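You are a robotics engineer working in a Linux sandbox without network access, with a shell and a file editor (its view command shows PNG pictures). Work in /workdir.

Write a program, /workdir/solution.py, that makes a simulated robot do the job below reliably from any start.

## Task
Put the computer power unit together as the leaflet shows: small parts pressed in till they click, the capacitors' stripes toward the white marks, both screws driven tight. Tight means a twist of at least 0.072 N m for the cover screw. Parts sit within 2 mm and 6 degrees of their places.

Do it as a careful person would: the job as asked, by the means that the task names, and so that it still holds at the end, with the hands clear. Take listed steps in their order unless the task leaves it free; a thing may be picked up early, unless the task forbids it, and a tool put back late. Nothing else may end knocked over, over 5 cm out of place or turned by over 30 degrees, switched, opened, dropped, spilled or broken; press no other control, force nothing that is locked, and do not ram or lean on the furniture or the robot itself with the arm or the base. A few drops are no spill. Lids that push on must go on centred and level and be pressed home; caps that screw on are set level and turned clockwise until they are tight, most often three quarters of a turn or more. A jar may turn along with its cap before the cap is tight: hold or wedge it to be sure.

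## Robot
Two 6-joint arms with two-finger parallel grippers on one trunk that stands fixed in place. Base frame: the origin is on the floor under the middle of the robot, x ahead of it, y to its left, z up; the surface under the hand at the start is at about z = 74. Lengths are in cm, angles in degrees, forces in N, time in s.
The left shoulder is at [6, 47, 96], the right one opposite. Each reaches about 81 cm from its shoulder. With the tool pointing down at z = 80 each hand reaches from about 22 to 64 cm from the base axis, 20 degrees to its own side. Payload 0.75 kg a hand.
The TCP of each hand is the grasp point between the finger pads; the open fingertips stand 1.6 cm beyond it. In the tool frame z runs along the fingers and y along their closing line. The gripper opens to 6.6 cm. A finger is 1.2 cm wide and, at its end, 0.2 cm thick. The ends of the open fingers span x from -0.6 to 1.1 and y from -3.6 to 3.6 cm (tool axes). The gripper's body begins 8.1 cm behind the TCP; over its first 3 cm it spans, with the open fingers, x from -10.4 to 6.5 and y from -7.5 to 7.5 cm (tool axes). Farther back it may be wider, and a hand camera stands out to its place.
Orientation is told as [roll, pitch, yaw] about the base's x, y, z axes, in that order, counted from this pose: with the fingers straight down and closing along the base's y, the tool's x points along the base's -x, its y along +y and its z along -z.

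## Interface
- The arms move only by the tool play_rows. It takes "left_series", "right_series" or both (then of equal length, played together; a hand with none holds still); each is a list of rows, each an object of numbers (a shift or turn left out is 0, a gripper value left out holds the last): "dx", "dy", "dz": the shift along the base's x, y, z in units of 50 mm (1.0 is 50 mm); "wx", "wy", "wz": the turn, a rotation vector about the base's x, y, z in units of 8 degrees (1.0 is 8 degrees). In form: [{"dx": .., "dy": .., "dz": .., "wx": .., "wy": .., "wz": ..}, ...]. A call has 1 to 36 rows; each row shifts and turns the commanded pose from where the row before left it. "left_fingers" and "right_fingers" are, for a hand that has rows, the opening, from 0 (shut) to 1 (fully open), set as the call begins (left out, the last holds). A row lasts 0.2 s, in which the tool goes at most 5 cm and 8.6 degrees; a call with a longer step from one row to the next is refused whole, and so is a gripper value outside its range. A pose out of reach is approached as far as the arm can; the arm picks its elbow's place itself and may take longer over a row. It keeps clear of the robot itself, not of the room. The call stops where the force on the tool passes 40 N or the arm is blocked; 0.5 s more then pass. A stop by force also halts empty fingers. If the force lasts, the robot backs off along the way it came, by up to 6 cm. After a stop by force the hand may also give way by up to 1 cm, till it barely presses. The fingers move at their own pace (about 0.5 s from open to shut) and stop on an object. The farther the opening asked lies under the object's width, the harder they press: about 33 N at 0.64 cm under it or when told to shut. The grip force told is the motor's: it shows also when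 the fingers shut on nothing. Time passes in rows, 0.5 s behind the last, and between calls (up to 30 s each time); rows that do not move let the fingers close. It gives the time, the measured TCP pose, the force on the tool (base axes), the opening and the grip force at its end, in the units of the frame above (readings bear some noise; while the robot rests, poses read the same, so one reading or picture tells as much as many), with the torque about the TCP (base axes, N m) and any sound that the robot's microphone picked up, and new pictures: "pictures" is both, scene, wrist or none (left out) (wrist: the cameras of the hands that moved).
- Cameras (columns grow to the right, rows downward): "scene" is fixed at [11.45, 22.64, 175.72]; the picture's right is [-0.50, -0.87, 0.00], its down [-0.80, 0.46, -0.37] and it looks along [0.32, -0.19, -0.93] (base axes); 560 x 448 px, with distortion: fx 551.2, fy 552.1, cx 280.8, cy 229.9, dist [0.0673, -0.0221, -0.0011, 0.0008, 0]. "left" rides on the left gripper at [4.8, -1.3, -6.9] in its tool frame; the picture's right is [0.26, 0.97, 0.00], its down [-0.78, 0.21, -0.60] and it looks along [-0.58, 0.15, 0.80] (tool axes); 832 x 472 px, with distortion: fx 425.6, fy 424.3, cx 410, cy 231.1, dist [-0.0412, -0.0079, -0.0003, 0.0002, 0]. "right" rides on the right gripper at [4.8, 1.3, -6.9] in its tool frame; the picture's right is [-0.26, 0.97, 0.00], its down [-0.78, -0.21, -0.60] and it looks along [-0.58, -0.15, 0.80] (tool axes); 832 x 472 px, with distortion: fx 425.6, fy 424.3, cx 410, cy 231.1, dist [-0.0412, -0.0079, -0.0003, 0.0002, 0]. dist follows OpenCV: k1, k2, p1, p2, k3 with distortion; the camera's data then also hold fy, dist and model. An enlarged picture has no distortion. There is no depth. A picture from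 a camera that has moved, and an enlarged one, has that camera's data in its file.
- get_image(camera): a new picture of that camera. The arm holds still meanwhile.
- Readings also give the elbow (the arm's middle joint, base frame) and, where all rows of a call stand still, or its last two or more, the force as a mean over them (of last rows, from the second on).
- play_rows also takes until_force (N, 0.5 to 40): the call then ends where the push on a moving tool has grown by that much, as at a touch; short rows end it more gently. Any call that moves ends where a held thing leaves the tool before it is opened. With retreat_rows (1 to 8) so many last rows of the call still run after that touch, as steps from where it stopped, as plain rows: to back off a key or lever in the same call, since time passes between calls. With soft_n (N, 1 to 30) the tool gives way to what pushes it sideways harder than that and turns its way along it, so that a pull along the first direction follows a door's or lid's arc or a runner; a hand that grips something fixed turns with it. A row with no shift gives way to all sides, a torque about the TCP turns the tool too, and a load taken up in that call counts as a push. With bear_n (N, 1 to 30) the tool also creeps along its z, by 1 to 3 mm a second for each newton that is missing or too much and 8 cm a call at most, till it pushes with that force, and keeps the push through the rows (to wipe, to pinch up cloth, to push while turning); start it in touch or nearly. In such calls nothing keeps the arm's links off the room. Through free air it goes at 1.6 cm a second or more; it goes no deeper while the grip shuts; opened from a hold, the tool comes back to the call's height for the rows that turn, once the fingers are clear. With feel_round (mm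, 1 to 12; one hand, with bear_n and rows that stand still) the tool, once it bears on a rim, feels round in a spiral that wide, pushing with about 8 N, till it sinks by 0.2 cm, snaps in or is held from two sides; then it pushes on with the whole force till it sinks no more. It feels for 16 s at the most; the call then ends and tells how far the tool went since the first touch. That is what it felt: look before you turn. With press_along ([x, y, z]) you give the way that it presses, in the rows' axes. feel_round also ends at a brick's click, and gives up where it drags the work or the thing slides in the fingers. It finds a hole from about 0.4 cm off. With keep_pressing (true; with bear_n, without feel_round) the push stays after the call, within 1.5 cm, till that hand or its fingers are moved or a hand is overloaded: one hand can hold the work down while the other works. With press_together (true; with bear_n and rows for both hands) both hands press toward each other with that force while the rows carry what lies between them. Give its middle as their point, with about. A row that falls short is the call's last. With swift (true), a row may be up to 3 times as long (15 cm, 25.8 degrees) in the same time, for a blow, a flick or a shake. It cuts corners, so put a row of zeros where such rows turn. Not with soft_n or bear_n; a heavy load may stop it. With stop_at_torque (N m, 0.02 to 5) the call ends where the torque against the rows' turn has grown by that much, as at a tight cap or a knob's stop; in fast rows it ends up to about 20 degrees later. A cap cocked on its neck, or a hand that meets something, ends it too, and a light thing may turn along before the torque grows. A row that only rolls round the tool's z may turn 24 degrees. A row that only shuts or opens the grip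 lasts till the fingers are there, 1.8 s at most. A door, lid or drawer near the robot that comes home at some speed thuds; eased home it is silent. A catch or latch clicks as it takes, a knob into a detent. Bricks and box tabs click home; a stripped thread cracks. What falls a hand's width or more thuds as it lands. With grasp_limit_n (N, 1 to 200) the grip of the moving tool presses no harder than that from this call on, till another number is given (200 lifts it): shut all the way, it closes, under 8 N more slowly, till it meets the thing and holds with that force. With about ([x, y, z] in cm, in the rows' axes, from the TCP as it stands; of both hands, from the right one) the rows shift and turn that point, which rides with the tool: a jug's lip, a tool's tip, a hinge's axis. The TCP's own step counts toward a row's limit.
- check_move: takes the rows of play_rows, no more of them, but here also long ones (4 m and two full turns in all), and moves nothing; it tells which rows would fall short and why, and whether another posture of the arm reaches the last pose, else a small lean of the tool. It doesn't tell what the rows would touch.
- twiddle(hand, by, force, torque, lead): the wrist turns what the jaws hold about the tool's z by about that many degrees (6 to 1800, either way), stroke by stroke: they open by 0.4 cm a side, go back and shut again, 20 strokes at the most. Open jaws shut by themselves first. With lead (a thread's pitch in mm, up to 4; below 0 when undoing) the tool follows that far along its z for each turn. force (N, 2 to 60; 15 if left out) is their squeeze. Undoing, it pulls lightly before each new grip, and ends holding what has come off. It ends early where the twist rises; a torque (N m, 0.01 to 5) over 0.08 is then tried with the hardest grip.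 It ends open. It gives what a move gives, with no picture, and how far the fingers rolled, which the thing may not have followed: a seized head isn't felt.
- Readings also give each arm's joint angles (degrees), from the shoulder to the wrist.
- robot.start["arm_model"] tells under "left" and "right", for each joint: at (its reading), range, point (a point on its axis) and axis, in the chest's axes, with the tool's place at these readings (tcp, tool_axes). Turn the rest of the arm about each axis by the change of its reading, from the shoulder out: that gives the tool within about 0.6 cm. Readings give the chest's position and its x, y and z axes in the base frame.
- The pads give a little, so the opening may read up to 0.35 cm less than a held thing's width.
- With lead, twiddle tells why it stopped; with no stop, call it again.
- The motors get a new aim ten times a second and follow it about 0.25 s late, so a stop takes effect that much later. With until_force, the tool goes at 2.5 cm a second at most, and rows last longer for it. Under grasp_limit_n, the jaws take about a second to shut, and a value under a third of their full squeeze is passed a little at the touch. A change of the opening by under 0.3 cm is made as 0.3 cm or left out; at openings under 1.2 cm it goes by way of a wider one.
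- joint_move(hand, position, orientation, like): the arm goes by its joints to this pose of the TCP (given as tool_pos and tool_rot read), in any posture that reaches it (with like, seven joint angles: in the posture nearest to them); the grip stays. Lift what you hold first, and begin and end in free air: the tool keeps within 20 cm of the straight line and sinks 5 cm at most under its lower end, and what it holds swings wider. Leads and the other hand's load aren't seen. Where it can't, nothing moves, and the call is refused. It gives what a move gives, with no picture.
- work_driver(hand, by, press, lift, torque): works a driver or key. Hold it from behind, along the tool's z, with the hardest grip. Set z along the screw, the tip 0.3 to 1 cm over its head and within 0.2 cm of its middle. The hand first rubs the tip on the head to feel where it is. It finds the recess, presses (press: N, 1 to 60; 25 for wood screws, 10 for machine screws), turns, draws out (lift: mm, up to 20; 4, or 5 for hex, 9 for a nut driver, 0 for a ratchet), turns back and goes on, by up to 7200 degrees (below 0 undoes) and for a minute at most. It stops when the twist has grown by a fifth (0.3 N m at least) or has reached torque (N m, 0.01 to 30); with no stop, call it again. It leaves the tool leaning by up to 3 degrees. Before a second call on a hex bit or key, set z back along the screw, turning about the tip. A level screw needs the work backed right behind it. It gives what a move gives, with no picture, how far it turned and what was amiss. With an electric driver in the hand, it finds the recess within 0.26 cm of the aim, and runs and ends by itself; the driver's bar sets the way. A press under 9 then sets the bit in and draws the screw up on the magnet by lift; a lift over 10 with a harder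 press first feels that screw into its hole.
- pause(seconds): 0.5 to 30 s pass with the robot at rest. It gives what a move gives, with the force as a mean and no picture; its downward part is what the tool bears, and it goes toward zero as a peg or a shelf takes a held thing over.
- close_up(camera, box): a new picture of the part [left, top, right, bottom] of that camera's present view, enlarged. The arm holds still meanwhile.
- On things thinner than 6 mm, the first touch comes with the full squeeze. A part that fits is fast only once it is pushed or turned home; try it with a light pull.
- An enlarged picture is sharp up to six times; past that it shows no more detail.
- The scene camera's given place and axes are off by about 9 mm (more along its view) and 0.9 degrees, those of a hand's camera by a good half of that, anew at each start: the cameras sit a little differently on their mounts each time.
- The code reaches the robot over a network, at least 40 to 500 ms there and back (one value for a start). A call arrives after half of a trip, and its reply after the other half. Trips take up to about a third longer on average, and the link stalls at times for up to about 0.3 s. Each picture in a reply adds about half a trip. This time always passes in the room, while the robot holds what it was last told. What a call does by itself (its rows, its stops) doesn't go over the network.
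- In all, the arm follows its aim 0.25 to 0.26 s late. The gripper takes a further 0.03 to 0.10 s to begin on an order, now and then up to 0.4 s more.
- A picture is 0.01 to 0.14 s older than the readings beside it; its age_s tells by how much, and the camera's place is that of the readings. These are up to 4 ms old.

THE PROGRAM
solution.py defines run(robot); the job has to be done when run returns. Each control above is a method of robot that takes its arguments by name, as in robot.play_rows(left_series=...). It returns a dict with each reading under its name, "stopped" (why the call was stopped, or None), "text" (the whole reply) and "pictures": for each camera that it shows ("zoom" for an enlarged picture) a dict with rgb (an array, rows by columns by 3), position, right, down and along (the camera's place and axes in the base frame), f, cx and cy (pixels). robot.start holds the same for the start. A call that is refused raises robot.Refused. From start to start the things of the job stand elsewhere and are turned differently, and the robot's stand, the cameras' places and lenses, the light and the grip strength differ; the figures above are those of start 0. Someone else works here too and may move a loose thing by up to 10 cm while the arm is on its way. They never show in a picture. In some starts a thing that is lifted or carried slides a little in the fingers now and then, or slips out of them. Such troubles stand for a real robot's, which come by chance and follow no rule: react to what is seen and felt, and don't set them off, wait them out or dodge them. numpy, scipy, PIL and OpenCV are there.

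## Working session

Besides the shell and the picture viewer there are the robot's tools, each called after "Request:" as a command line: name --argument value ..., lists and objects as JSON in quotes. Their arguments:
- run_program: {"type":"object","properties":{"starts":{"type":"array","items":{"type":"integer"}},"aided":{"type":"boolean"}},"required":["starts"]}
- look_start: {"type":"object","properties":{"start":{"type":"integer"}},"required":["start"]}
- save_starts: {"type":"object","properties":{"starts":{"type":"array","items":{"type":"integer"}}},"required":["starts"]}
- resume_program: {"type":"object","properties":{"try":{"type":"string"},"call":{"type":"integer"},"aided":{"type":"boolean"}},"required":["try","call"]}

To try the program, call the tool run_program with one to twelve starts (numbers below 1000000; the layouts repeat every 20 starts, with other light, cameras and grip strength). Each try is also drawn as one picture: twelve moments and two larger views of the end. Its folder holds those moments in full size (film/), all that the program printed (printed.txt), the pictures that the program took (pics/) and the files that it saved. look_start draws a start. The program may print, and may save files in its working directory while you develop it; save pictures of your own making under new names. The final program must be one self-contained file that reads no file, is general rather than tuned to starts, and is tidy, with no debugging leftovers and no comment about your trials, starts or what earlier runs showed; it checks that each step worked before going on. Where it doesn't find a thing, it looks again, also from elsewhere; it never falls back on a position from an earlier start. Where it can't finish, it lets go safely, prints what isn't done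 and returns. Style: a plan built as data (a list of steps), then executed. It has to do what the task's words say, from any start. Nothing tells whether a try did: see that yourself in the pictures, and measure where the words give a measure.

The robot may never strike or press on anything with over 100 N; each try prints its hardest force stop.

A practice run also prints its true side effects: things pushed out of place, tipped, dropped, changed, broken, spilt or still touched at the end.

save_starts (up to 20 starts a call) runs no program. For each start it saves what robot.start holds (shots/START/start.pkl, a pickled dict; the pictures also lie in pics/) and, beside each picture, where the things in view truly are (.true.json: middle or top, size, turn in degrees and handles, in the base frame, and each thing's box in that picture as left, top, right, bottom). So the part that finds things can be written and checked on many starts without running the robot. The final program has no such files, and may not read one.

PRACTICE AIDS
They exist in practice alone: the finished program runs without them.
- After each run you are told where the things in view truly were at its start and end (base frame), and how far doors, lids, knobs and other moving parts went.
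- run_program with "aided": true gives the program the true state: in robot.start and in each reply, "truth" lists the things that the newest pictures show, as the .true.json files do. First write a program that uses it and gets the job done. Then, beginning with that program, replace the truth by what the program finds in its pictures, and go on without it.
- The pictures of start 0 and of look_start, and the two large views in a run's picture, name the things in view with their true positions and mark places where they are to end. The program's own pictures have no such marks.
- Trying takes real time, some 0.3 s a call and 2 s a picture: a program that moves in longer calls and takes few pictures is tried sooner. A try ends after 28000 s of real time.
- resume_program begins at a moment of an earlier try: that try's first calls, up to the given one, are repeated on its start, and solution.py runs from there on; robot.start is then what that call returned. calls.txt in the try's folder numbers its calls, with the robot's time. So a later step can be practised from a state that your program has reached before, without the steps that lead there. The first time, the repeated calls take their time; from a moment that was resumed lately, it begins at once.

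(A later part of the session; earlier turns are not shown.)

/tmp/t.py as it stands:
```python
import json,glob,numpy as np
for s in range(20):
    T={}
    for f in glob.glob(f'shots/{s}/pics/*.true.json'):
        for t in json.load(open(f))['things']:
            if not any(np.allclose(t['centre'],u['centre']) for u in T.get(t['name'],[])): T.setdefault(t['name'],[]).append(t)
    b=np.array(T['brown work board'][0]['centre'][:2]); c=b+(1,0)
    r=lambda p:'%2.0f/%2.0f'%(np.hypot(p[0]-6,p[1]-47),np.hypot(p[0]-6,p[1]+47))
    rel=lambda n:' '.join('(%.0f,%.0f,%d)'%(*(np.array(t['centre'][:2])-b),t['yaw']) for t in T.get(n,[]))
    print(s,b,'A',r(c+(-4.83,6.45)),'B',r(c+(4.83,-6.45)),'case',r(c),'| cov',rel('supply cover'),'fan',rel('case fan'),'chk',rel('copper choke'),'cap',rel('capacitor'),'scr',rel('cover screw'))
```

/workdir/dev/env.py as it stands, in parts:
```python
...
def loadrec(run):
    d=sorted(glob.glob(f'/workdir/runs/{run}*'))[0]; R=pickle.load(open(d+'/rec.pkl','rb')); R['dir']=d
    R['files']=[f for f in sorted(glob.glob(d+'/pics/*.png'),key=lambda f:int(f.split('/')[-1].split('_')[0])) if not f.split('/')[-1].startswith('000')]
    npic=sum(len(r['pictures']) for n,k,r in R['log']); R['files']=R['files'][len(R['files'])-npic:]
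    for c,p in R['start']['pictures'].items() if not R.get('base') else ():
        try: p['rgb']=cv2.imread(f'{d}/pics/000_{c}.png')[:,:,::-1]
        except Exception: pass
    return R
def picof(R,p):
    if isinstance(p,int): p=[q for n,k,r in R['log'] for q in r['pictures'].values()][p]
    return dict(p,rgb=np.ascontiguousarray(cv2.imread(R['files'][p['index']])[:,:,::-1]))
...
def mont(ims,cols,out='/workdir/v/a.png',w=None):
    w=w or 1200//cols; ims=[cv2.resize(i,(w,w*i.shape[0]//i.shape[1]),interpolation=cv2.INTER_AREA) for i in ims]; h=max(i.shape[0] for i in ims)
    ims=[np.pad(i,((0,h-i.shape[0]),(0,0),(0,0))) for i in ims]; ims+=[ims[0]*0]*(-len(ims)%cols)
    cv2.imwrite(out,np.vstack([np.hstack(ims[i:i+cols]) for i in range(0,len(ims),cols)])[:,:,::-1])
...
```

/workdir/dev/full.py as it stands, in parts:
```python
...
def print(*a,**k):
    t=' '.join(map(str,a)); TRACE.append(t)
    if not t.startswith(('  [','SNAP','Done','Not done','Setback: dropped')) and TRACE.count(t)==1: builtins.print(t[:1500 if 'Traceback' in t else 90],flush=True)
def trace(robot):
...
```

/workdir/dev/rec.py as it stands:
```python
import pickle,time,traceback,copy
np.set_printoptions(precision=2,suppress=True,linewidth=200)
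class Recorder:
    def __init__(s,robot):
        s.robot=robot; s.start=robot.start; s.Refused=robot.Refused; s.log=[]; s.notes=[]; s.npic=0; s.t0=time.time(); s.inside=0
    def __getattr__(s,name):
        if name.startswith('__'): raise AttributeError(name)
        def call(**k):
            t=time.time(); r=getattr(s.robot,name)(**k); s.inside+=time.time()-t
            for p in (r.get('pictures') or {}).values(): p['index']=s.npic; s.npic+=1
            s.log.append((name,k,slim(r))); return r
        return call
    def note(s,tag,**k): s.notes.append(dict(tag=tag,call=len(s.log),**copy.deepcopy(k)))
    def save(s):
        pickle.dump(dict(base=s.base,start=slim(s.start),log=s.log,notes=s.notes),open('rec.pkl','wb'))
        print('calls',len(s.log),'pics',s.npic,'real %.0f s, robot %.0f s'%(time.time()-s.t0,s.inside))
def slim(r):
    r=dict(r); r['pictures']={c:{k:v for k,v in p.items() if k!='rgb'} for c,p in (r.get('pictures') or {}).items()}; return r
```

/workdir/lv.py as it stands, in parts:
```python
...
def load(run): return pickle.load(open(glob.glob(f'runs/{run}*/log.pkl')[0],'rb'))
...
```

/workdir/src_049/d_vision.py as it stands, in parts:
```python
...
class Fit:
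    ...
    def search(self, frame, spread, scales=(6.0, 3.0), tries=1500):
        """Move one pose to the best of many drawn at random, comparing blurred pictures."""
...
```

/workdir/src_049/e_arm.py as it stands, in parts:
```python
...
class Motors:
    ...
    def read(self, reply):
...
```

```bash
cd /workdir && f=runs/049_start71/trace.txt; n=$(grep -n "SNAP s4" $f | cut -d: -f1); sed -n "$((n-32)),$((n+75))p" $f | grep -v "trim left" | cut -c1-165
```

```text
  [252 t402] look lwz reg 0.73/518 choke 0.54/261 (4.47 33.31 0.59|67 -78 -77) pic 82
  [254 t405] look lz reg 0.81/151 choke 0.54/172 (4.48 33.32 0.58|67 -78 -77) pic 83
  [263 t420] look lz reg 0.77/181 choke 0.47/231 (4.64 33.24 3.43|66 -77 -78) ray [ 0.35 -0.22 -0.91] pic 84
  [263 t420] picked choke opening 2.50
  [265 t431] travel left (0.62 34.61 4.91|93 98 -46) q [ -24   31  120   56   69 -150] cpu 0.1
  [267 t431] look lwz reg 0.67/1140 choke 0.49/369 (-0.58 33.62 1.60|0 1 -0) ray [ 0.17 -0.91 -0.37] pic 86
  [273 t441] look lwz reg 0.69/1542 choke 0.79/175 (-0.73 34.19 -0.01|3 -2 1) pic 88
  [275 t448] travel left (-0.65 36.36 22.00|-170 -31 -36) q [   6  -18  130  -12   50 -146] cpu 0.1
  [276 t448] look lw reg 0.80/508 pic 89
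  [277 t448] look lz reg 0.87/499 choke 0.85/102 (-0.82 34.01 -0.01|-1 1 1) pic 90
  [280 t451] PLAN choke left lean 6>7 w2.7 final True to (0.41 3.51 1.17|-0 0 -0) cpu 0
  [281 t456] travel left (0.39 33.54 6.44|-124 -124 -6) q [  8  14 124  -8  46 -75] cpu 0.0
  [283 t456] look lwz reg 0.77/762 choke 0.74/203 (-0.83 33.96 0.02|-3 0 -0) pic 92
  [286 t461] look lz reg 0.78/373 choke 0.67/124 (-0.84 33.92 0.04|-3 -0 -1) pic 93
  [295 t475] look lz reg 0.67/87 choke 0.69/218 (-1.30 33.90 2.88|-5 1 -1) ray [ 0.09 -0.35 -0.93] pic 94
  [295 t475] picked choke opening 2.55
  [296 t481] travel left (0.62 3.15 6.82|-122 -123 -9) q [ 47  37  82  -5  70 -40] cpu 0.2
  [298 t481] look lwz reg 0.75/2129 choke 0.64/272 (-0.37 3.61 3.80|-1 -0 0) ray [ 0.12 -0.28 -0.95] pic 96
  [300 t484] look lz reg 0.74/1089 choke 0.58/136 (-0.73 3.69 2.11|1 0 0) ray [ 0.11 -0.25 -0.96] pic 97
  [315 t507] touch left [ 0.08 -0.05 -0.41 -1.21 -0.4  -0.19] F [-3.   5.4 10. ]
  [316 t507] look lz reg 0.65/1009 choke 0.61/131 (-0.77 3.60 1.31|3 1 0) ray [ 0.1  -0.24 -0.97] pic 98
  [320 t513] PLAY left True: heard: snap
  [321 t514] pressed None clicked 1
SNAP s4 call 323
Done: press in the choke.
  [325 t524] travel left (-9.23 26.64 23.86|-95 -120 -6) q [ 29  -2 110  -7 100 -47] cpu 0.1
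  [326 t524] look lw reg 0.82/514 pic 99
  [327 t524] look lz reg 0.89/470 card 0.82/115 (-12.58 26.52 0.16|-0 1 0) pic 100
  [330 t527] PLAN card left lean 0>0 w0.5 final True to (-2.47 -0.33 1.31|0 0 -0) cpu 0
  [331 t530] travel left (-11.40 26.42 8.54|-126 -128 0) q [ 25  -4 144   1  44 -64] cpu 0.0
  [333 t530] look lwz reg 0.77/896 card 0.85/259 (-12.55 26.52 0.18|-0 1 0) pic 102
  [335 t534] look lz reg 0.80/458 card 0.79/168 (-12.56 26.52 0.18|-0 1 0) pic 103
  [340 t542] look lz reg 0.84/381 card 0.76/134 (-12.63 26.55 3.07|0 1 0) ray [ 0.09 -0.34 -0.94] pic 104
  [340 t542] picked card opening 0.40
  [341 t548] travel left (-2.35 -0.80 8.82|-128 -127 -0) q [ 51  33  85   1  65 -40] cpu 0.2
  [343 t548] look lwz reg 0.74/2555 card 0.71/210 (-3.31 -0.56 4.06|0 0 -0) ray [ 0.1  -0.35 -0.93] pic 106
  [345 t552] look lz reg 0.71/1319 card 0.73/114 (-3.60 -0.23 2.11|0 1 0) ray [ 0.1  -0.34 -0.93] pic 107
  [364 t580] touch left [-0.03 -0.11 -0.36  0.03 -0.62  0.49] F [0.  0.  8.9]
  [365 t580] look lz reg 0.73/1262 card 0.59/93 (-3.50 -0.28 1.33|-0 1 -0) ray [ 0.09 -0.35 -0.93] pic 108
  [373 t590] pressed None clicked 0
  [374 t590] look lz reg 0.74/1277 card 0.63/86 (-3.47 -0.27 1.27|1 0 -0) ray [ 0.09 -0.34 -0.93] pic 109
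  [378 t601] travel left (-2.65 -0.42 9.54|-177 -31 0) q [  51   31   87    1   65 -109] cpu 0.1
  [380 t601] look lwz reg 0.79/2142 card 0.85/341 (-3.55 -0.26 1.22|0 1 -1) pic 111
  [389 t616] touch left [-0.07 -0.01 -0.77 -0.16 -0.14 -0.03] F [1.5 0.8 9.4]
  [396 t625] PLAY left False: stops so far: 1, the hardest at 40 N | stopped in row 8 (left hand): the force on the tool passed its limit at 40 N (the readings are f
  [397 t626] pressed None clicked 0
Setback: the card has not clicked.
  [401 t634] travel left (-2.52 2.17 24.80|-176 -1 -37) q [  57   10   92  -21   69 -116] cpu 0.1
  [402 t634] look lw reg 0.75/1058 pic 112
  [403 t634] look lz reg 0.80/1909 card 0.85/190 (-3.53 -0.31 1.28|0 1 -0) pic 113
  [406 t637] PLAN card left lean 0>0 w0.5 final True to (-2.47 -0.39 1.30|0 0 -0) cpu 0
  [408 t649] travel left (-2.47 -0.28 9.40|-126 129 0) q [ 50  31  87   1  65 139] cpu 0.1
  [410 t649] look lwz reg 0.77/2767 card 0.80/284 (-3.54 -0.30 1.27|0 1 -0) pic 115
  [414 t656] look lz reg 0.76/1139 card 0.74/175 (-3.54 -0.29 1.25|0 1 -0) pic 116
  [419 t664] look lz reg 0.27/1084 card 0.63/138 (-3.89 0.37 3.36|1 2 -0) ray [-0.13  0.37 -0.92] pic 117
  [419 t664] picked card opening 0.40
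  [420 t668] travel left (-2.27 -0.06 9.06|-127 127 0) q [ 50  31  87   1  64 140] cpu 0.1
  [422 t668] look lwz reg 0.30/2193 card 0.74/217 (-3.31 -0.37 4.41|-0 0 -0) ray [-0.1   0.34 -0.93] pic 119
  [424 t673] look lz reg 0.43/974 card 0.76/125 (-3.60 -0.16 2.01|0 1 -0) ray [-0.11  0.35 -0.93] pic 120
  [438 t695] touch left [-0.09  0.01 -0.27  0.08 -0.07 -0.15] F [-2.2  3.9  8.6]
  [439 t695] look lz reg 0.74/908 card 0.75/102 (-3.44 -0.30 1.24|0 0 -0) ray [-0.11  0.35 -0.93] pic 121
  [447 t705] pressed None clicked 0
  [448 t705] look lz reg 0.75/889 card 0.74/97 (-3.44 -0.31 1.24|0 0 -0) ray [-0.11  0.36 -0.93] pic 122
  [453 t725] travel left (-2.51 -0.53 9.80|-177 -32 -1) q [  51   31   86    0   66 -108] cpu 0.1
  [455 t725] look lwz reg 0.79/2180 card 0.85/347 (-3.43 -0.36 1.23|0 0 -0) pic 124
  [463 t739] touch left [-0.02 -0.15 -0.73 -0.26 -0.52  0.79] F [-6.9  9.6 13.9]
  [470 t748] PLAY left False: stops so far: 2, the hardest at 47 N | stopped in row 7 (left hand): the force on the tool passed its limit at 47 N (the readings are f
  [471 t749] pressed None clicked 0
Setback: the card has not clicked.
  [475 t757] travel left (-2.39 1.97 24.43|176 0 37) q [  57   10   92  -21   68 -115] cpu 0.1
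  [476 t757] look lw reg 0.75/1097 pic 125
  [477 t757] look lz reg 0.80/1766 card 0.85/174 (-3.43 -0.32 1.27|0 0 -0) pic 126
  [480 t760] PLAN card left lean 0>0 w0.5 final True to (-2.39 -0.39 1.32|0 0 0) cpu 0
  [482 t772] travel left (-2.35 -0.29 9.57|126 -128 0) q [ 50  31  87   2  64 139] cpu 0.1
  [484 t772] look lwz reg 0.76/2724 card 0.81/280 (-3.45 -0.30 1.27|-0 1 -0) pic 128
  [486 t776] look lz reg 0.75/1229 card 0.76/173 (-3.44 -0.29 1.25|-0 1 -1) pic 129
  [494 t790] PLAY left False: stops so far: 2, the hardest at 47 N | stopped in row 8 (left hand): the held thing left the tool; the commanded pose is now the measur
Setback: the card does not come up.
  [495 t791] FORGET card
  [497 t794] travel left (-1.11 0.18 14.46|125 -104 26) q [ 43  18 102  22  45 130] cpu 0.1
  [499 t794] look lwz reg 0.76/3243 pic 131
  [501 t799] travel left (-6.93 -0.52 13.72|-31 173 -22) q [ 53  16 105   7  48  70] cpu 0.1
  [503 t799] look lwz reg 0.77/3039 pic 133
  [503 t799] fallen card True (-2.36 -0.33 1.38|-0 0 -0) up [0. 0. 1.] cpu 7
```

```bash
cd /workdir && cat > dev/heard.py <<'EOF'
import sys,pickle,glob
for d in sorted(glob.glob('/workdir/runs/'+sys.argv[1]+'*')):
    try: R=pickle.load(open(d+'/rec.pkl','rb'))
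    except Exception: continue
    out=[]
    for i,(n,k,r) in enumerate(R['log']):
        for l in r['text'].split('\n'):
            if 'heard' in l: out.append('%d:%s:%s'%(i+1,n[:5],l.replace('heard: ','')[:22]))
    print(d[-7:],' '.join(out))
EOF
python3 dev/heard.py 049; python3 dev/heard.py 046 | cut -c1-200;  python3 dev/heard.py 04 | grep -c "close\|get_i\|check"
```

```text
start68 166:play_:snap 271:play_:snap 307:play_:snap 393:play_:snap 517:play_:snap
start69 176:play_:snap 310:play_:snap 347:play_:snap 715:play_:snap 806:play_:snap
start70 196:play_:snap 282:play_:snap 326:play_:snap 486:play_:snap 575:play_:snap
start71 239:play_:snap 320:play_:snap 534:play_:pop
start72 
start73 173:play_:snap 284:play_:snap 328:play_:snap 451:play_:snap 570:play_:snap
start74 254:play_:snap 355:play_:snap 393:play_:snap 573:play_:snap 715:play_:snap
start75 204:play_:snap 287:play_:snap 323:play_:snap 462:play_:snap 578:play_:snap
start76 179:play_:snap 279:play_:snap 319:play_:snap 468:play_:snap 586:play_:snap
start77 357:play_:snap 484:play_:snap 531:play_:snap 623:play_:snap 773:play_:snap
start78 195:play_:snap 354:play_:snap 394:play_:snap 516:play_:snap 684:play_:snap
start79 192:play_:snap 294:play_:snap 341:play_:snap 457:play_:snap 537:play_:snap
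start56 328:play_:snap 394:play_:snap 452:play_:snap 552:play_:snap 701:play_:snap
start57 
start58 324:play_:snap 557:play_:snap 598:play_:snap 721:play_:snap 840:play_:snap
start59 220:play_:snap 319:play_:snap 357:play_:snap 485:play_:snap 573:play_:snap
start60 359:play_:snap 460:play_:snap 494:play_:snap 615:play_:snap 754:play_:snap
start61 202:play_:snap 272:play_:snap 320:play_:snap 409:play_:snap 557:play_:snap
start62 263:play_:snap 349:play_:snap 393:play_:snap 524:play_:snap 707:play_:snap
start63 222:play_:snap 332:play_:snap 373:play_:snap 492:play_:snap 633:play_:snap
start64 324:play_:snap 424:play_:snap 460:play_:snap 586:play_:snap 669:play_:snap
start65 389:play_:snap 501:play_:snap 537:play_:snap 616:play_:snap 746:play_:snap
start66 376:play_:snap 449:play_:snap 481:play_:snap 608:play_:snap 719:play_:snap
start67 219:play_:snap 341:play_:snap 387:play_:snap 410:play_:pop
0
```

```bash
cd /workdir && f=runs/049_start72/trace.txt; n=$(grep -n "SNAP s2" $f | cut -d: -f1); sed -n "$((n-12)),$((n+95))p" $f | grep -v "trim left" | sed 's/ ray .*pic/ pic/' | cut -c1-150
```

```text
  [176 t314] look lz reg 0.74/232 board 0.76/733 (-0.10 1.02 3.35|0 0 0) pic 59
  [186 t327] look lz reg 0.76/250 board 0.77/712 (0.06 0.61 2.44|-0 -0 -0) pic 60
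  [205 t353] touch left [-0.1   0.06 -0.33 -0.05  0.76  0.58] F [ 8.1 -6.8  4.8]
  [206 t353] look lz reg 0.75/220 board 0.77/714 (0.08 0.59 1.12|0 -1 -1) pic 61
  [211 t359] pressed None clicked 0
  [215 t364] look lwz reg 0.79/2049 board 0.78/1329 (0.06 0.59 1.13|0 -1 -0) pic 63
  [215 t364] sits_right True (0.06 0.59 1.13|0 -1 -0)
SNAP s2 call 215
Done: set the supply board on its pegs.
  [218 t372] travel left (-12.37 17.98 19.46|111 -124 40) q [ 37   0 117  22  41 106] cpu 0.1
  [219 t372] look lw reg 0.86/431 pic 64
  [220 t372] look lz reg 0.88/614 fuse 0.91/81 (-12.44 17.11 1.12|1 -0 -0) pic 65
  [223 t374] PLAN fuse left lean 10>10 w0.6 final True to (-4.28 1.94 2.20|-0 0 0) cpu 0
  [224 t381] travel left (-11.73 16.93 5.49|123 122 11) q [ 47  25 108 -10  43 -36] cpu 0.1
  [226 t381] look lwz reg 0.78/1084 fuse 0.87/104 (-12.47 17.10 1.08|0 -1 -1) pic 67
  [229 t385] look lz reg 0.77/427 fuse 0.85/72 (-12.46 17.10 1.08|0 -1 -1) pic 68
  [237 t397] look lz reg 0.77/326 fuse 0.61/64 (-12.75 17.35 3.79|0 0 -1) pic 69
  [237 t397] picked fuse opening 0.48
  [238 t402] travel left (-4.40 1.61 6.43|122 122 11) q [ 52  53  53  -7  70 -36] cpu 0.1
  [240 t402] look lwz reg 0.77/2098 fuse 0.55/89 (-5.30 1.92 5.27|-2 -0 -1) pic 71
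  [243 t407] look lz reg 0.76/1014 fuse 0.67/48 (-5.23 1.99 3.07|-0 -0 -0) pic 72
  [257 t427] touch left [ 0.06 -0.03 -0.7  -0.63 -0.6   0.16] F [ 6.  -6.6  7.8]
  [258 t427] look lz reg 0.67/1015 fuse 0.80/44 (-5.40 2.12 2.63|0 0 -1) pic 73
  [266 t436] pressed None clicked 0
  [267 t436] look lz reg 0.68/966 fuse 0.84/40 (-5.44 2.11 2.62|-3 1 -2) pic 74
  [269 t438] look lz reg 0.72/939 fuse 0.82/47 (-5.46 2.11 2.67|-5 1 -2) pic 75
Setback: the fuse has slid in the fingers.
  [274 t455] travel left (-8.32 16.71 3.27|99 -136 -5) q [ 37  38  89  13  62 101] cpu 0.2
  [276 t455] look lwz reg 0.76/680 fuse 0.48/105 (-9.56 16.49 2.39|0 1 160) pic 77
  [282 t466] look lwz reg 0.82/720 fuse 0.72/131 (-9.56 16.50 0.25|-1 -3 162) pic 79
  [284 t470] travel left (-9.23 17.11 18.68|111 -124 40) q [ 35   6 112  23  41 103] cpu 0.1
  [285 t470] look lw reg 0.85/544 pic 80
  [286 t470] look lz reg 0.87/692 fuse 0.78/97 (-9.57 16.37 0.26|-1 -3 163) pic 81
  [289 t473] PLAN fuse left lean 2>0 w0.6 final True to (-4.41 2.07 2.12|-0 -0 -0) cpu 0
  [290 t476] travel left (-8.54 16.80 5.44|-105 144 2) q [ 42  32  95  -2  55 115] cpu 0.0
  [292 t476] look lwz reg 0.79/788 fuse 0.67/196 (-9.56 16.34 0.23|-2 -2 162) pic 83
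  [295 t481] look lz reg 0.78/452 fuse 0.69/103 (-9.56 16.33 0.23|-2 -2 162) pic 84
  [300 t489] look lz reg 0.75/386 fuse 0.53/70 (-9.77 16.62 2.84|-1 -3 162) pic 85
  [300 t489] picked fuse opening 0.50
  [302 t499] travel left (-4.36 1.57 6.29|126 126 -1) q [ 49  58  42   2  80 -42] cpu 0.2
  [304 t499] look lwz reg 0.28/1877 fuse 0.59/88 (-5.34 1.94 4.86|-1 -1 -0) pic 87
  [306 t503] look lz reg 0.25/825 fuse 0.62/42 (-5.47 2.21 2.98|-0 -0 -0) pic 88
  [315 t517] touch left [ 0.11 -0.12 -0.86 -0.62 -0.21 -0.19] F [ 7.6 -9.3 10.6]
  [316 t517] look lz reg 0.22/785 fuse 0.62/44 (-5.48 2.23 2.72|0 -0 -0) pic 89
  [320 t522] look lz reg 0.18/852 fuse 0.57/51 (-5.40 2.07 3.22|-0 -1 -0) pic 90
  [325 t530] touch left [ 0.03  0.05 -0.87  0.21 -0.34 -1.38] F [ 8.9 -9.5  9.5]
  [326 t530] look lz reg 0.23/787 fuse 0.54/48 (-5.44 2.08 2.70|-1 -0 1) pic 91
  [331 t536] look lz reg 0.23/850 fuse 0.60/51 (-5.28 1.98 3.35|-0 -1 -1) pic 92
  [337 t545] touch left [-0.09  0.2  -0.86 -0.37  0.37 -1.19] F [-0.8  0.6  8.9]
  [338 t545] look lz reg 0.21/836 fuse 0.59/49 (-5.31 1.93 2.70|0 -1 1) pic 93
  [344 t553] look lz reg 0.28/792 fuse 0.63/46 (-5.37 2.31 2.98|-0 -1 1) pic 94
  [355 t569] touch left [ 0.05 -0.12 -0.87  0.36 -0.23 -0.06] F [-8.9 10.2  7.4]
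  [356 t569] look lz reg 0.27/783 fuse 0.55/42 (-5.43 2.26 2.69|-1 -0 -0) pic 95
  [363 t578] look lz reg 0.18/883 fuse 0.60/49 (-5.20 2.12 3.26|-1 -1 -0) pic 96
  [371 t590] touch left [-0.18  0.05 -0.86 -0.11  0.28 -0.18] F [-0.7  0.1  9.2]
  [372 t590] look lz reg 0.22/758 fuse 0.61/49 (-5.19 2.08 2.70|-0 -1 -0) pic 97
  [379 t599] PLAY left False: stops so far: 1, the hardest at 40 N | stopped in row 3 (left hand): the force on the tool passed its limit at 40 N (the
  [380 t600] pressed None clicked 0
  [381 t600] look lz reg 0.21/743 fuse 0.65/73 (-5.21 2.07 2.66|-0 -1 -0) pic 98
  [388 t609] pressed [-0. -1.  0.] clicked 0
  [394 t616] pressed [ 0.  1. -0.] clicked 0
  [395 t616] look lz reg 0.22/1002 fuse 0.64/41 (-7.49 0.30 2.10|-0 -1 -3) pic 99
  [402 t628] look lz reg 0.24/908 fuse 0.59/48 (-5.42 2.01 3.26|-1 -1 -0) pic 100
  [408 t637] touch left [-0.03  0.27 -0.76  0.71  0.35 -0.66] F [ 11.2 -12.9   7. ]
  [409 t637] look lz reg 0.19/807 fuse 0.63/44 (-5.35 1.84 2.60|-1 -1 0) pic 101
  [417 t648] pressed None clicked 0
  [418 t648] look lz reg 0.17/844 fuse 0.62/46 (-5.24 1.63 2.64|-1 -1 -0) pic 102
  [420 t650] look lz reg 0.17/883 fuse 0.67/47 (-5.21 1.63 2.61|-1 -1 -0) pic 103
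  [426 t658] look lz reg 0.17/888 fuse 0.63/51 (-5.17 1.75 3.09|-1 -1 0) pic 104
  [443 t683] touch left [-0.27  0.37 -0.61  0.41  0.46 -0.88] F [-10.6  10.9   6.9]
  [444 t683] look lz reg 0.26/923 fuse 0.71/47 (-5.11 1.76 2.46|-1 -1 1) pic 105
  [449 t689] look lz reg 0.35/789 fuse 0.57/43 (-5.38 2.27 2.92|-1 -0 -0) pic 106
  [460 t705] touch left [ 0.12 -0.22 -0.85  0.55 -0.83 -0.36] F [ 3.2 -4.5  6.9]
  [461 t705] look lz reg 0.32/734 fuse 0.59/42 (-5.51 2.35 2.68|-1 0 0) pic 107
  [467 t713] look lz reg 0.19/795 fuse 0.76/52 (-5.22 1.98 3.20|-0 -0 0) pic 108
  [480 t732] touch left [-0.19  0.22 -0.62 -0.28  0.17 -1.39] F [ 6.2 -8.7  8.7]
```

```bash
cd /workdir && rm -f v/a.png && cat > /tmp/v.py <<'EOF'
exec(open('/workdir/dev/t.py').read())
R=loadrec('049_start72')
mont([picof(R,i)['rgb'] for i in (72,73,74,75,76,86)],2,w=700)
for i in range(256,276):
    n,k,r=R['log'][i]
    if n=='play_rows': print(i+1,len(k['left_series']),r['left_tool_pos'],r['left_force'],r['left_gripper_width'],r['stopped'])
EOF
python3 /tmp/v.py
```

```text
257 4 [43.18, 2.78, 78.73] [6.0, -6.6, 7.8] 0.48 None
260 3 [43.18, 2.78, 78.72] [-1.6, 3.5, 6.2] 0.48 None
261 3 [43.16, 2.82, 78.66] [1.2, -1.6, 10.7] 0.48 None
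262 3 [43.16, 2.83, 78.66] [-2.1, 3.5, 15.6] 0.48 None
263 3 [43.17, 2.84, 78.66] [-3.9, 6.5, 19.9] 0.48 None
264 3 [43.16, 2.85, 78.52] [2.4, -1.7, 24.0] 0.48 None
265 3 [43.16, 2.86, 78.52] [-4.7, 7.0, 28.2] 0.48 None
266 3 [43.13, 2.82, 78.51] [0.2, 1.5, 1.7] 0.48 None
271 3 [43.18, 2.76, 78.75] [2.5, -2.5, -7.8] 0.48 None
272 3 [43.18, 2.73, 78.82] [4.8, -5.8, -7.5] 0.48 None
273 13 [42.68, 3.8, 87.51] [8.6, -11.5, -2.0] 0.48 None
274 30 [39.29, 17.52, 78.54] [-0.4, 0.3, 4.1] 0.48 None
```

View /workdir/v/a.png

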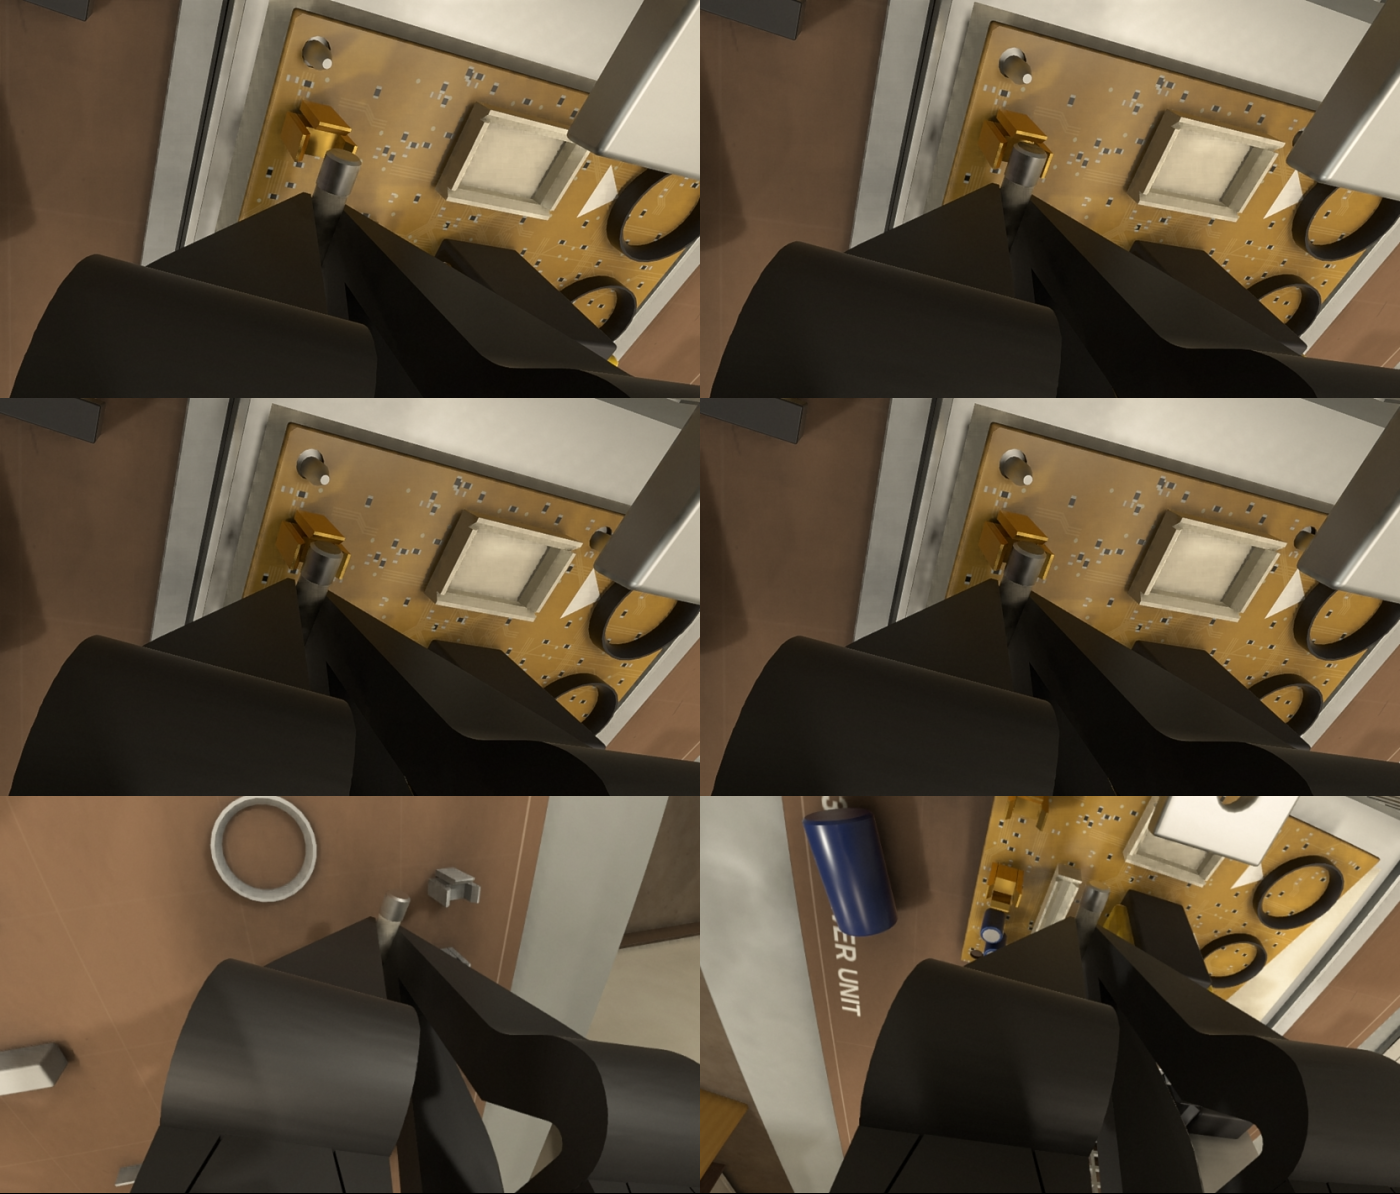

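```bash
cd /workdir && cat > dev/fuse.py <<'EOF'
import sys,glob,re
name=sys.argv[2] if len(sys.argv)>2 else 'fuse'; a,b={'fuse':(2,3),'choke':(3,4),'card':(4,5),'capacitor':(5,7),'fan':(7,8)}[name]
for d in sorted(glob.glob('/workdir/runs/'+sys.argv[1]+'*')):
    L=open(d+'/trace.txt').read().split('\n'); on=False; out=[]; want=False; board=None
    for l in L:
        m=re.search(r'sits_right \w+ \((\S+) (\S+)',l)
        if m and board is None: board=(float(m[1]),float(m[2]))
        if l.startswith('SNAP s%d '%a): on=True
        if l.startswith('SNAP s%d '%b): break
        if not on: continue
        if 'PLAN' in l and 'True' in l: out.append('\n     '+re.search(r'lean \S+',l)[0])
        if 'touch left' in l: out.append('T'); want=True
        elif 'pressed' in l: out.append(('P' if 'None' in l or '[' not in l.split('pressed')[1] else 'W'+l.split('[')[2].split()[1][:2])+l[-1]); want=True
        elif 'Setback' in l: out.append('!'+l[13:36])
        elif 'heard' in l: out.append('snap')
        elif want and 'look' in l and name in l:
            m=re.search(r'\((\S+) (\S+) (\S+)\|(\S+) (\S+)',l); want=False
            x0,y0={'fuse':(-5.29,1.37),'choke':(-.57,2.96),'card':(-3.38,-.93)}.get(name,(0,0))
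            out.append('(%.2f %.2f %s|%s)'%(float(m[1])-x0-board[0],float(m[2])-y0-board[1],m[3],m[4]))
    print(d[-2:],' '.join(out)[:520])
EOF
python3 dev/fuse.py 049
```

```text
68 
     lean 10>10 T (-0.03 -0.05 2.50|0) snap P1
69 
     lean 10>10 T (-0.09 0.07 2.54|0) snap P1
70 
     lean 7>7 T (-0.09 0.14 2.64|-0) snap P1
71 
     lean 8>8 T (0.01 0.03 2.49|-0) snap P1
72 
     lean 10>10 T (-0.17 0.16 2.63|0) P0 (-0.21 0.15 2.62|-3) !fuse has slid in the fi 
     lean 2>0 T (-0.25 0.27 2.72|0) T (-0.21 0.12 2.70|-1) T (-0.08 -0.03 2.70|0) T (-0.20 0.30 2.69|-1) T (0.04 0.12 2.70|-0) P0 (0.02 0.11 2.66|-0) W-10 W1.0 (-2.26 -1.66 2.10|-0) T (-0.12 -0.12 2.60|-1) P0 (-0.01 -0.33 2.64|-1) T (0.12 -0.20 2.46|-1) T (-0.28 0.39 2.68|-1) T (0.06 -0.07 2.47|-0) P0 (0.04 -0.11 2.46|0) W-10 W1.0 (-2.04 -1.29 2.16|1) T (-0.38 0.12 2.65|-1) P0 (-0.76 0.43 2.48|0) T (-0.09 -0.37 2.59|-0) T (-0.1
73 
     lean 0>0 T (-0.05 -0.03 2.55|1) snap P1
74 
     lean 10>10 T (0.13 0.02 2.51|0) snap P1
75 
     lean 7>7 T (-0.05 0.02 2.69|-0) snap P1
76 
     lean 0>0 snap T P1
77 
     lean 0>0 T (-0.06 0.16 2.56|1) P0 (-0.10 0.29 2.71|9) T P0 !fuse has not clicked. (-0.08 0.04 2.13|-0) 
     lean 1>0 T (-0.50 -0.03 2.77|-0) T (-0.04 0.10 2.58|0) P0 (-0.05 0.15 2.50|3) snap W-11
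78 
     lean 10>10 T (-0.08 -0.01 2.50|1) snap P1
79 
     lean 8>8 T (0.01 -0.02 2.58|0) snap P1
```

```bash
cd /workdir && cat > dev/around.py <<'EOF'
import sys,re,glob
run,pat,b,a=sys.argv[1],sys.argv[2],int(sys.argv[3]),int(sys.argv[4]); k=int(sys.argv[5]) if len(sys.argv)>5 else 0
L=[l for l in open(sorted(glob.glob('/workdir/runs/'+run+'*'))[0]+'/trace.txt').read().split('\n') if 'trim left' not in l or len(sys.argv)>6]
i=[j for j,l in enumerate(L) if re.search(pat,l)][k]
for l in L[max(i-b,0):i+a+1]: print(re.sub(r' cpu \S+','',re.sub(r' ray .*pic',' pic',re.sub(r'stops so far.*?\| ','',l))).strip()[:150])
EOF
python3 dev/around.py 049_start77 "fan does not sit" 22 8; echo; python3 dev/around.py 049_start69 "capacitor 1 has not" 20 14
```

```text
[821 t1392] look lwz reg 0.81/2425 fan 0.86/374 (-12.16 1.89 0.03|1 0 80) pic 214
[821 t1392] examined fan (-11.19 1.85 -0.00|-0 0 80)
[824 t1395] PLAN fan right lean 7>8 w2.5 final True to (-1.21 -6.01 1.92|-0 -1 0)
[826 t1408] travel right (-11.19 1.39 12.44|-133 -113 -9) q [ 58  44  57   3  70 156]
[828 t1408] look rwz reg 0.83/1119 fan 0.68/252 (-12.15 1.89 0.03|0 0 80) pic 216
[831 t1414] look rz reg 0.82/511 fan 0.87/134 (-12.15 1.88 0.02|0 -0 80) pic 217
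[836 t1423] look rz reg 0.83/398 fan 0.92/133 (-12.43 1.56 2.56|0 0 80) pic 218
[836 t1423] picked fan opening 2.40
[838 t1437] travel right (-1.70 -5.52 18.97|-180 -0 -11) q [  49   47   39   -5   88 -132]
[840 t1437] look rwz reg 0.79/1269 fan 0.91/213 (-1.93 -5.53 10.43|0 -1 -0) pic 220
[843 t1441] look rz reg 0.79/746 fan 0.90/123 (-2.30 -5.67 8.84|-0 1 1) pic 221
[855 t1460] look rz reg 0.80/636 fan 0.79/122 (-2.38 -5.98 5.54|-0 -0 -0) pic 222
[870 t1484] touch left [-0.15 -0.04 -0.04  0.76  0.79  0.56] F [-1.   0.2  0.9]
[874 t1491] touch left [-0.08  0.05  0.07 -0.05 -0.21  0.19] F [1.8 2.8 2.1]
[875 t1491] look rz reg 0.76/744 fan 0.92/117 (-2.25 -6.00 1.53|-0 0 -0) pic 223
[877 t1494] pressed None clicked 0
[880 t1500] travel right (-1.31 -6.08 12.29|-177 -31 -1) q [  46   51   44    0   83 -154]
[882 t1500] look rwz reg 0.81/1871 fan 0.80/169 (-2.03 -5.99 0.63|-0 1 -0) pic 225
[892 t1517] touch left [-0.01 -0.09 -0.16  0.44 -0.47 -0.34] F [10.   9.7 10.7]
[897 t1523] pressed None clicked 0
[901 t1528] look rwz reg 0.80/2040 fan 0.60/210 (-2.05 -5.98 0.62|-0 1 -0) pic 227
[901 t1528] sits_right False (-2.05 -5.98 0.62|-0 1 -0)
Setback: the fan does not sit right.
[904 t1534] travel right (-0.91 -8.09 27.61|-170 -29 -36) q [  49   27   61  -12   70 -150]
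[905 t1534] look rw reg 0.80/1352 pic 228
[907 t1538] travel right (-1.52 -13.80 18.32|-139 82 4) q [ 37  24  83  11  56 -87]
[909 t1538] look rwz reg 0.85/2149 fan 0.82/162 (-2.09 -6.00 0.42|2 -1 -0) pic 230
[909 t1538] examined fan (-1.14 -5.96 0.48|2 -1 -1)
Setback: no hand can take the fan.
[911 t1544] travel right (-1.04 -8.23 27.25|-170 -29 -35) q [  49   26   62  -12   69 -149]
[912 t1544] look rw reg 0.78/1338 pic 231

[552 t908] look lwz reg 0.81/1293 capacitor 1 0.85/231 (-10.89 21.77 0.10|-1 0 83) pic 170
[552 t908] examined capacitor 1 (-9.94 21.76 0.15|-1 0 84)
[555 t910] PLAN capacitor 1 left lean 22>22 w2.1 final True to (5.30 -0.12 1.20|0 0 0)
[556 t912] travel left (-10.32 21.33 7.49|-150 -76 -30) q [ 51  26 105 -29  58 -62]
[558 t912] look lwz reg 0.81/1065 capacitor 1 0.87/221 (-10.87 21.77 0.10|-1 1 84) pic 172
[562 t918] look lz reg 0.81/505 capacitor 1 0.87/129 (-10.88 21.77 0.08|-1 0 84) pic 173
[569 t930] look lz reg 0.83/431 capacitor 1 0.80/231 (-11.29 22.04 2.79|0 2 83) pic 174
[569 t930] picked capacitor 1 opening 2.05
[571 t935] travel left (4.68 0.23 7.44|165 -44 34) q [  48   58   44  -11   57 -161]
[573 t935] look lwz reg 0.74/2057 capacitor 1 0.84/254 (4.28 -0.16 3.50|-1 -0 0) pic 176
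[577 t941] look lz reg 0.75/988 capacitor 1 0.85/131 (4.28 -0.08 1.95|0 1 0) pic 177
[586 t954] touch left [-0.09  0.13 -0.26 -0.05 -0.21 -0.04] F [-8.1  8.8  8. ]
[587 t954] look lz reg 0.70/956 capacitor 1 0.83/116 (4.36 -0.19 1.19|-0 0 0) pic 178
[595 t963] pressed None clicked 0
[596 t963] look lz reg 0.71/1013 capacitor 1 0.73/117 (4.18 -0.20 1.16|-1 -1 2) pic 179
[604 t991] travel right (5.29 -1.17 8.71|116 134 30) q [ 44  59  37   3  62 130]
[606 t991] look rwz reg 0.70/3278 capacitor 1 0.73/245 (4.39 -0.31 1.28|-1 -0 -2) pic 181
[613 t1002] touch left [ 0.02  0.09 -0.84  0.58 -0.05  0.9 ] F [2.1 2.6 8.9]
[620 t1011] PLAY right False: stopped in row 9 (right hand): the force on the tool passed its limit at 41 N (the readings are from after the stop); th
[621 t1012] pressed None clicked 0
Setback: the capacitor 1 has not clicked.
[625 t1019] travel right (3.05 -0.14 23.43|-110 -126 -39) q [ 43  48  34  14  71 129]
[626 t1019] look rw reg 0.76/1110 pic 182
[627 t1019] look rz reg 0.74/1728 capacitor 1 0.70/172 (4.40 -0.30 1.31|-1 -0 -0) pic 183
[630 t1023] travel right (4.22 -0.72 13.95|-111 -124 -39) q [ 42  49  50  16  54 125]
[632 t1023] look rwz reg 0.73/3193 capacitor 1 0.76/217 (4.43 -0.28 1.36|-1 -1 1) pic 185
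[632 t1023] examined capacitor 1 (5.32 -0.24 1.38|-1 -1 1)
[635 t1026] PLAN capacitor 1 left lean 24>22 w2.1 final True to (5.30 -0.21 1.19|0 0 -0)
[640 t1046] travel left (4.84 0.36 8.99|164 -42 34) q [  48   56   44  -11   58 -161]
[642 t1046] look lwz reg 0.74/2435 capacitor 1 0.81/216 (4.33 -0.31 1.40|-1 1 1) pic 187
[644 t1048] look lz reg 0.75/1170 capacitor 1 0.84/130 (4.31 -0.30 1.36|-1 1 1) pic 188
[659 t1072] look lz reg 0.73/839 capacitor 1 0.82/232 (4.67 -0.68 4.76|-1 -0 1) pic 189
[659 t1072] picked capacitor 1 opening 2.05
[660 t1074] travel left (4.78 0.03 8.14|165 -45 32) q [  48   59   39  -10   61 -163]
[662 t1074] look lwz reg 0.74/2020 capacitor 1 0.83/255 (4.38 -0.35 3.91|0 0 -0) pic 191
```

```bash
cd /workdir && python3 dev/around.py 049_start69 "capacitor 1 has not" 0 34 | tail -19; python3 dev/fuse.py 049 card | paste - - | cut -c1-150 | grep -v "^  "; python3 dev/fuse.py 049 choke | paste - - | cut -c1-150; cat > /tmp/f.py <<'EOF'
import pickle,glob,numpy as np
for d in sorted(glob.glob('/workdir/runs/04[69]_*')):
    R=pickle.load(open(d+'/rec.pkl','rb')); out=[]
    for i,(n,k,r) in enumerate(R['log']):
        if 'heard: snap' in r['text']:
            s='left' if 'left_series' in k else 'right'
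            out.append('%4.0f%s'%(r[s+'_force'][2],'f' if r[s+'_gripper_width']<0.15 else ' '))
    print(d[-2:],*out)
EOF
python3 /tmp/f.py | paste - -
```

```text
[681 t1102] touch left [ 0.07  0.02 -0.21 -0.29 -0.38 -0.87] F [-7.6  8.8  7.5]
[682 t1102] look lz reg 0.73/1008 capacitor 1 0.83/116 (4.20 -0.25 1.17|1 1 1) pic 193
[690 t1112] pressed None clicked 0
[691 t1112] look lz reg 0.71/1043 capacitor 1 0.74/114 (3.96 -0.03 1.14|2 2 2) pic 194
[696 t1119] look lz reg 0.72/1024 capacitor 1 0.73/120 (4.26 -0.15 2.01|-0 -1 1) pic 195
[707 t1134] touch left [-0.05 -0.03 -0.13  0.01  0.97  0.43] F [ 4.  -3.8  7. ]
[708 t1134] look lz reg 0.65/1027 capacitor 1 0.79/106 (4.22 -0.13 1.20|1 0 -0) pic 196
[715 t1143] PLAY left True: heard: snap | stops so far: 1, the hardest at 41 N
[716 t1144] pressed None clicked 1
SNAP s6 call 718
Done: press in the first capacitor.
[721 t1157] travel left (-13.06 36.04 20.17|176 0 39) q [  29  -19  135  -19   44 -144]
[722 t1157] look lw reg 0.77/446 pic 197
[723 t1157] look lz reg 0.84/462 capacitor 2 0.91/198 (-15.20 32.26 1.26|-83 -60 -84) pic 198
[725 t1161] travel left (-11.84 39.29 8.30|151 57 -9) q [   3    8  131   25   45 -159]
[727 t1161] look lwz reg 0.74/1128 capacitor 2 0.86/208 (-15.22 32.26 1.27|-83 -59 -83) pic 200
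[727 t1161] examined capacitor 2 (-14.20 32.33 1.08|-83 -59 -83)
[730 t1178] PLAN capacitor 2 left lean 45>45 w2.1 final False to (-10.30 32.99 0.00|0 0 -80)
[732 t1187] travel left (-12.64 35.97 5.05|81 -114 34) q [ -4  27 123  44  63  29]
68 	     lean 15>15 snap T P1
69 	     lean 15>15 snap T P1
70 	     lean 0>0 snap T P1
71 	     lean 0>0 T (-0.06 0.11 1.33|-0) P0 (-0.03 0.12 1.27|1) T P0 !card has not clicked. (-0.09 0.08 1.28|0) 
72 	73 
68 	     lean 5>7 T (-0.07 -0.01 1.27|-1) snap P1
69 	     lean 8>8 T (-0.13 0.10 1.76|-0) T (-0.04 0.10 1.27|-0) P0 (-0.04 0.11 1.29|-1) T snap P1
70 	     lean 7>8 T (-0.06 0.01 1.22|-1) snap P1
71 	     lean 6>7 T (-0.14 0.10 1.31|3) snap P1
72 	73 
     lean 7>7 T (-0.14 -0.08 1.22|0) snap P1	74 
     lean 9>7 T (0.04 -0.00 1.35|0) snap P1	75 
     lean 1>0 T (-0.13 -0.03 1.14|-3) snap P1	76 
     lean 15>15 T (-0.11 -0.01 1.47|1) T (-0.15 0.06 1.14|-0) snap P1	77 
     lean 7>7 T (0.09 0.02 1.46|1) T (0.08 -0.01 1.41|-1) snap P1	78 
     lean 8>8 T (-0.04 0.05 1.46|-1) T (-0.11 -0.02 1.24|1) P0 (-0.08 0.05 1.41|-0) T snap P1	79 
     lean 0>0 T (0.02 0.02 1.37|-0) snap P1	
56   18    20    15    18    14 	57
58   15    15     3    17    15 	59   10    32     8    25    10 
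60   10    22    10    18     6f	61   11    25     8    27    24 
62   10    26    10    16    25 	63   19    18    14    27    24 
64   15    24     6    15    22 	65   15    12    16    17    25 
66   14    27    12    28    21 	67   15    21     8 
68   16    27     8    14    17 	69   13    18f    8    24    19 
70   12    19     9    17    25 	71   14    15 
72	73   18    24     4    22    20 
74   11    26    13    26f   20 	75   13    16    13    19    25 
76   13    22    17    27f   18 	77   21    20     5    24    24 
78   15     1f    6    22    20 	79   21    18    11    17     4 
```

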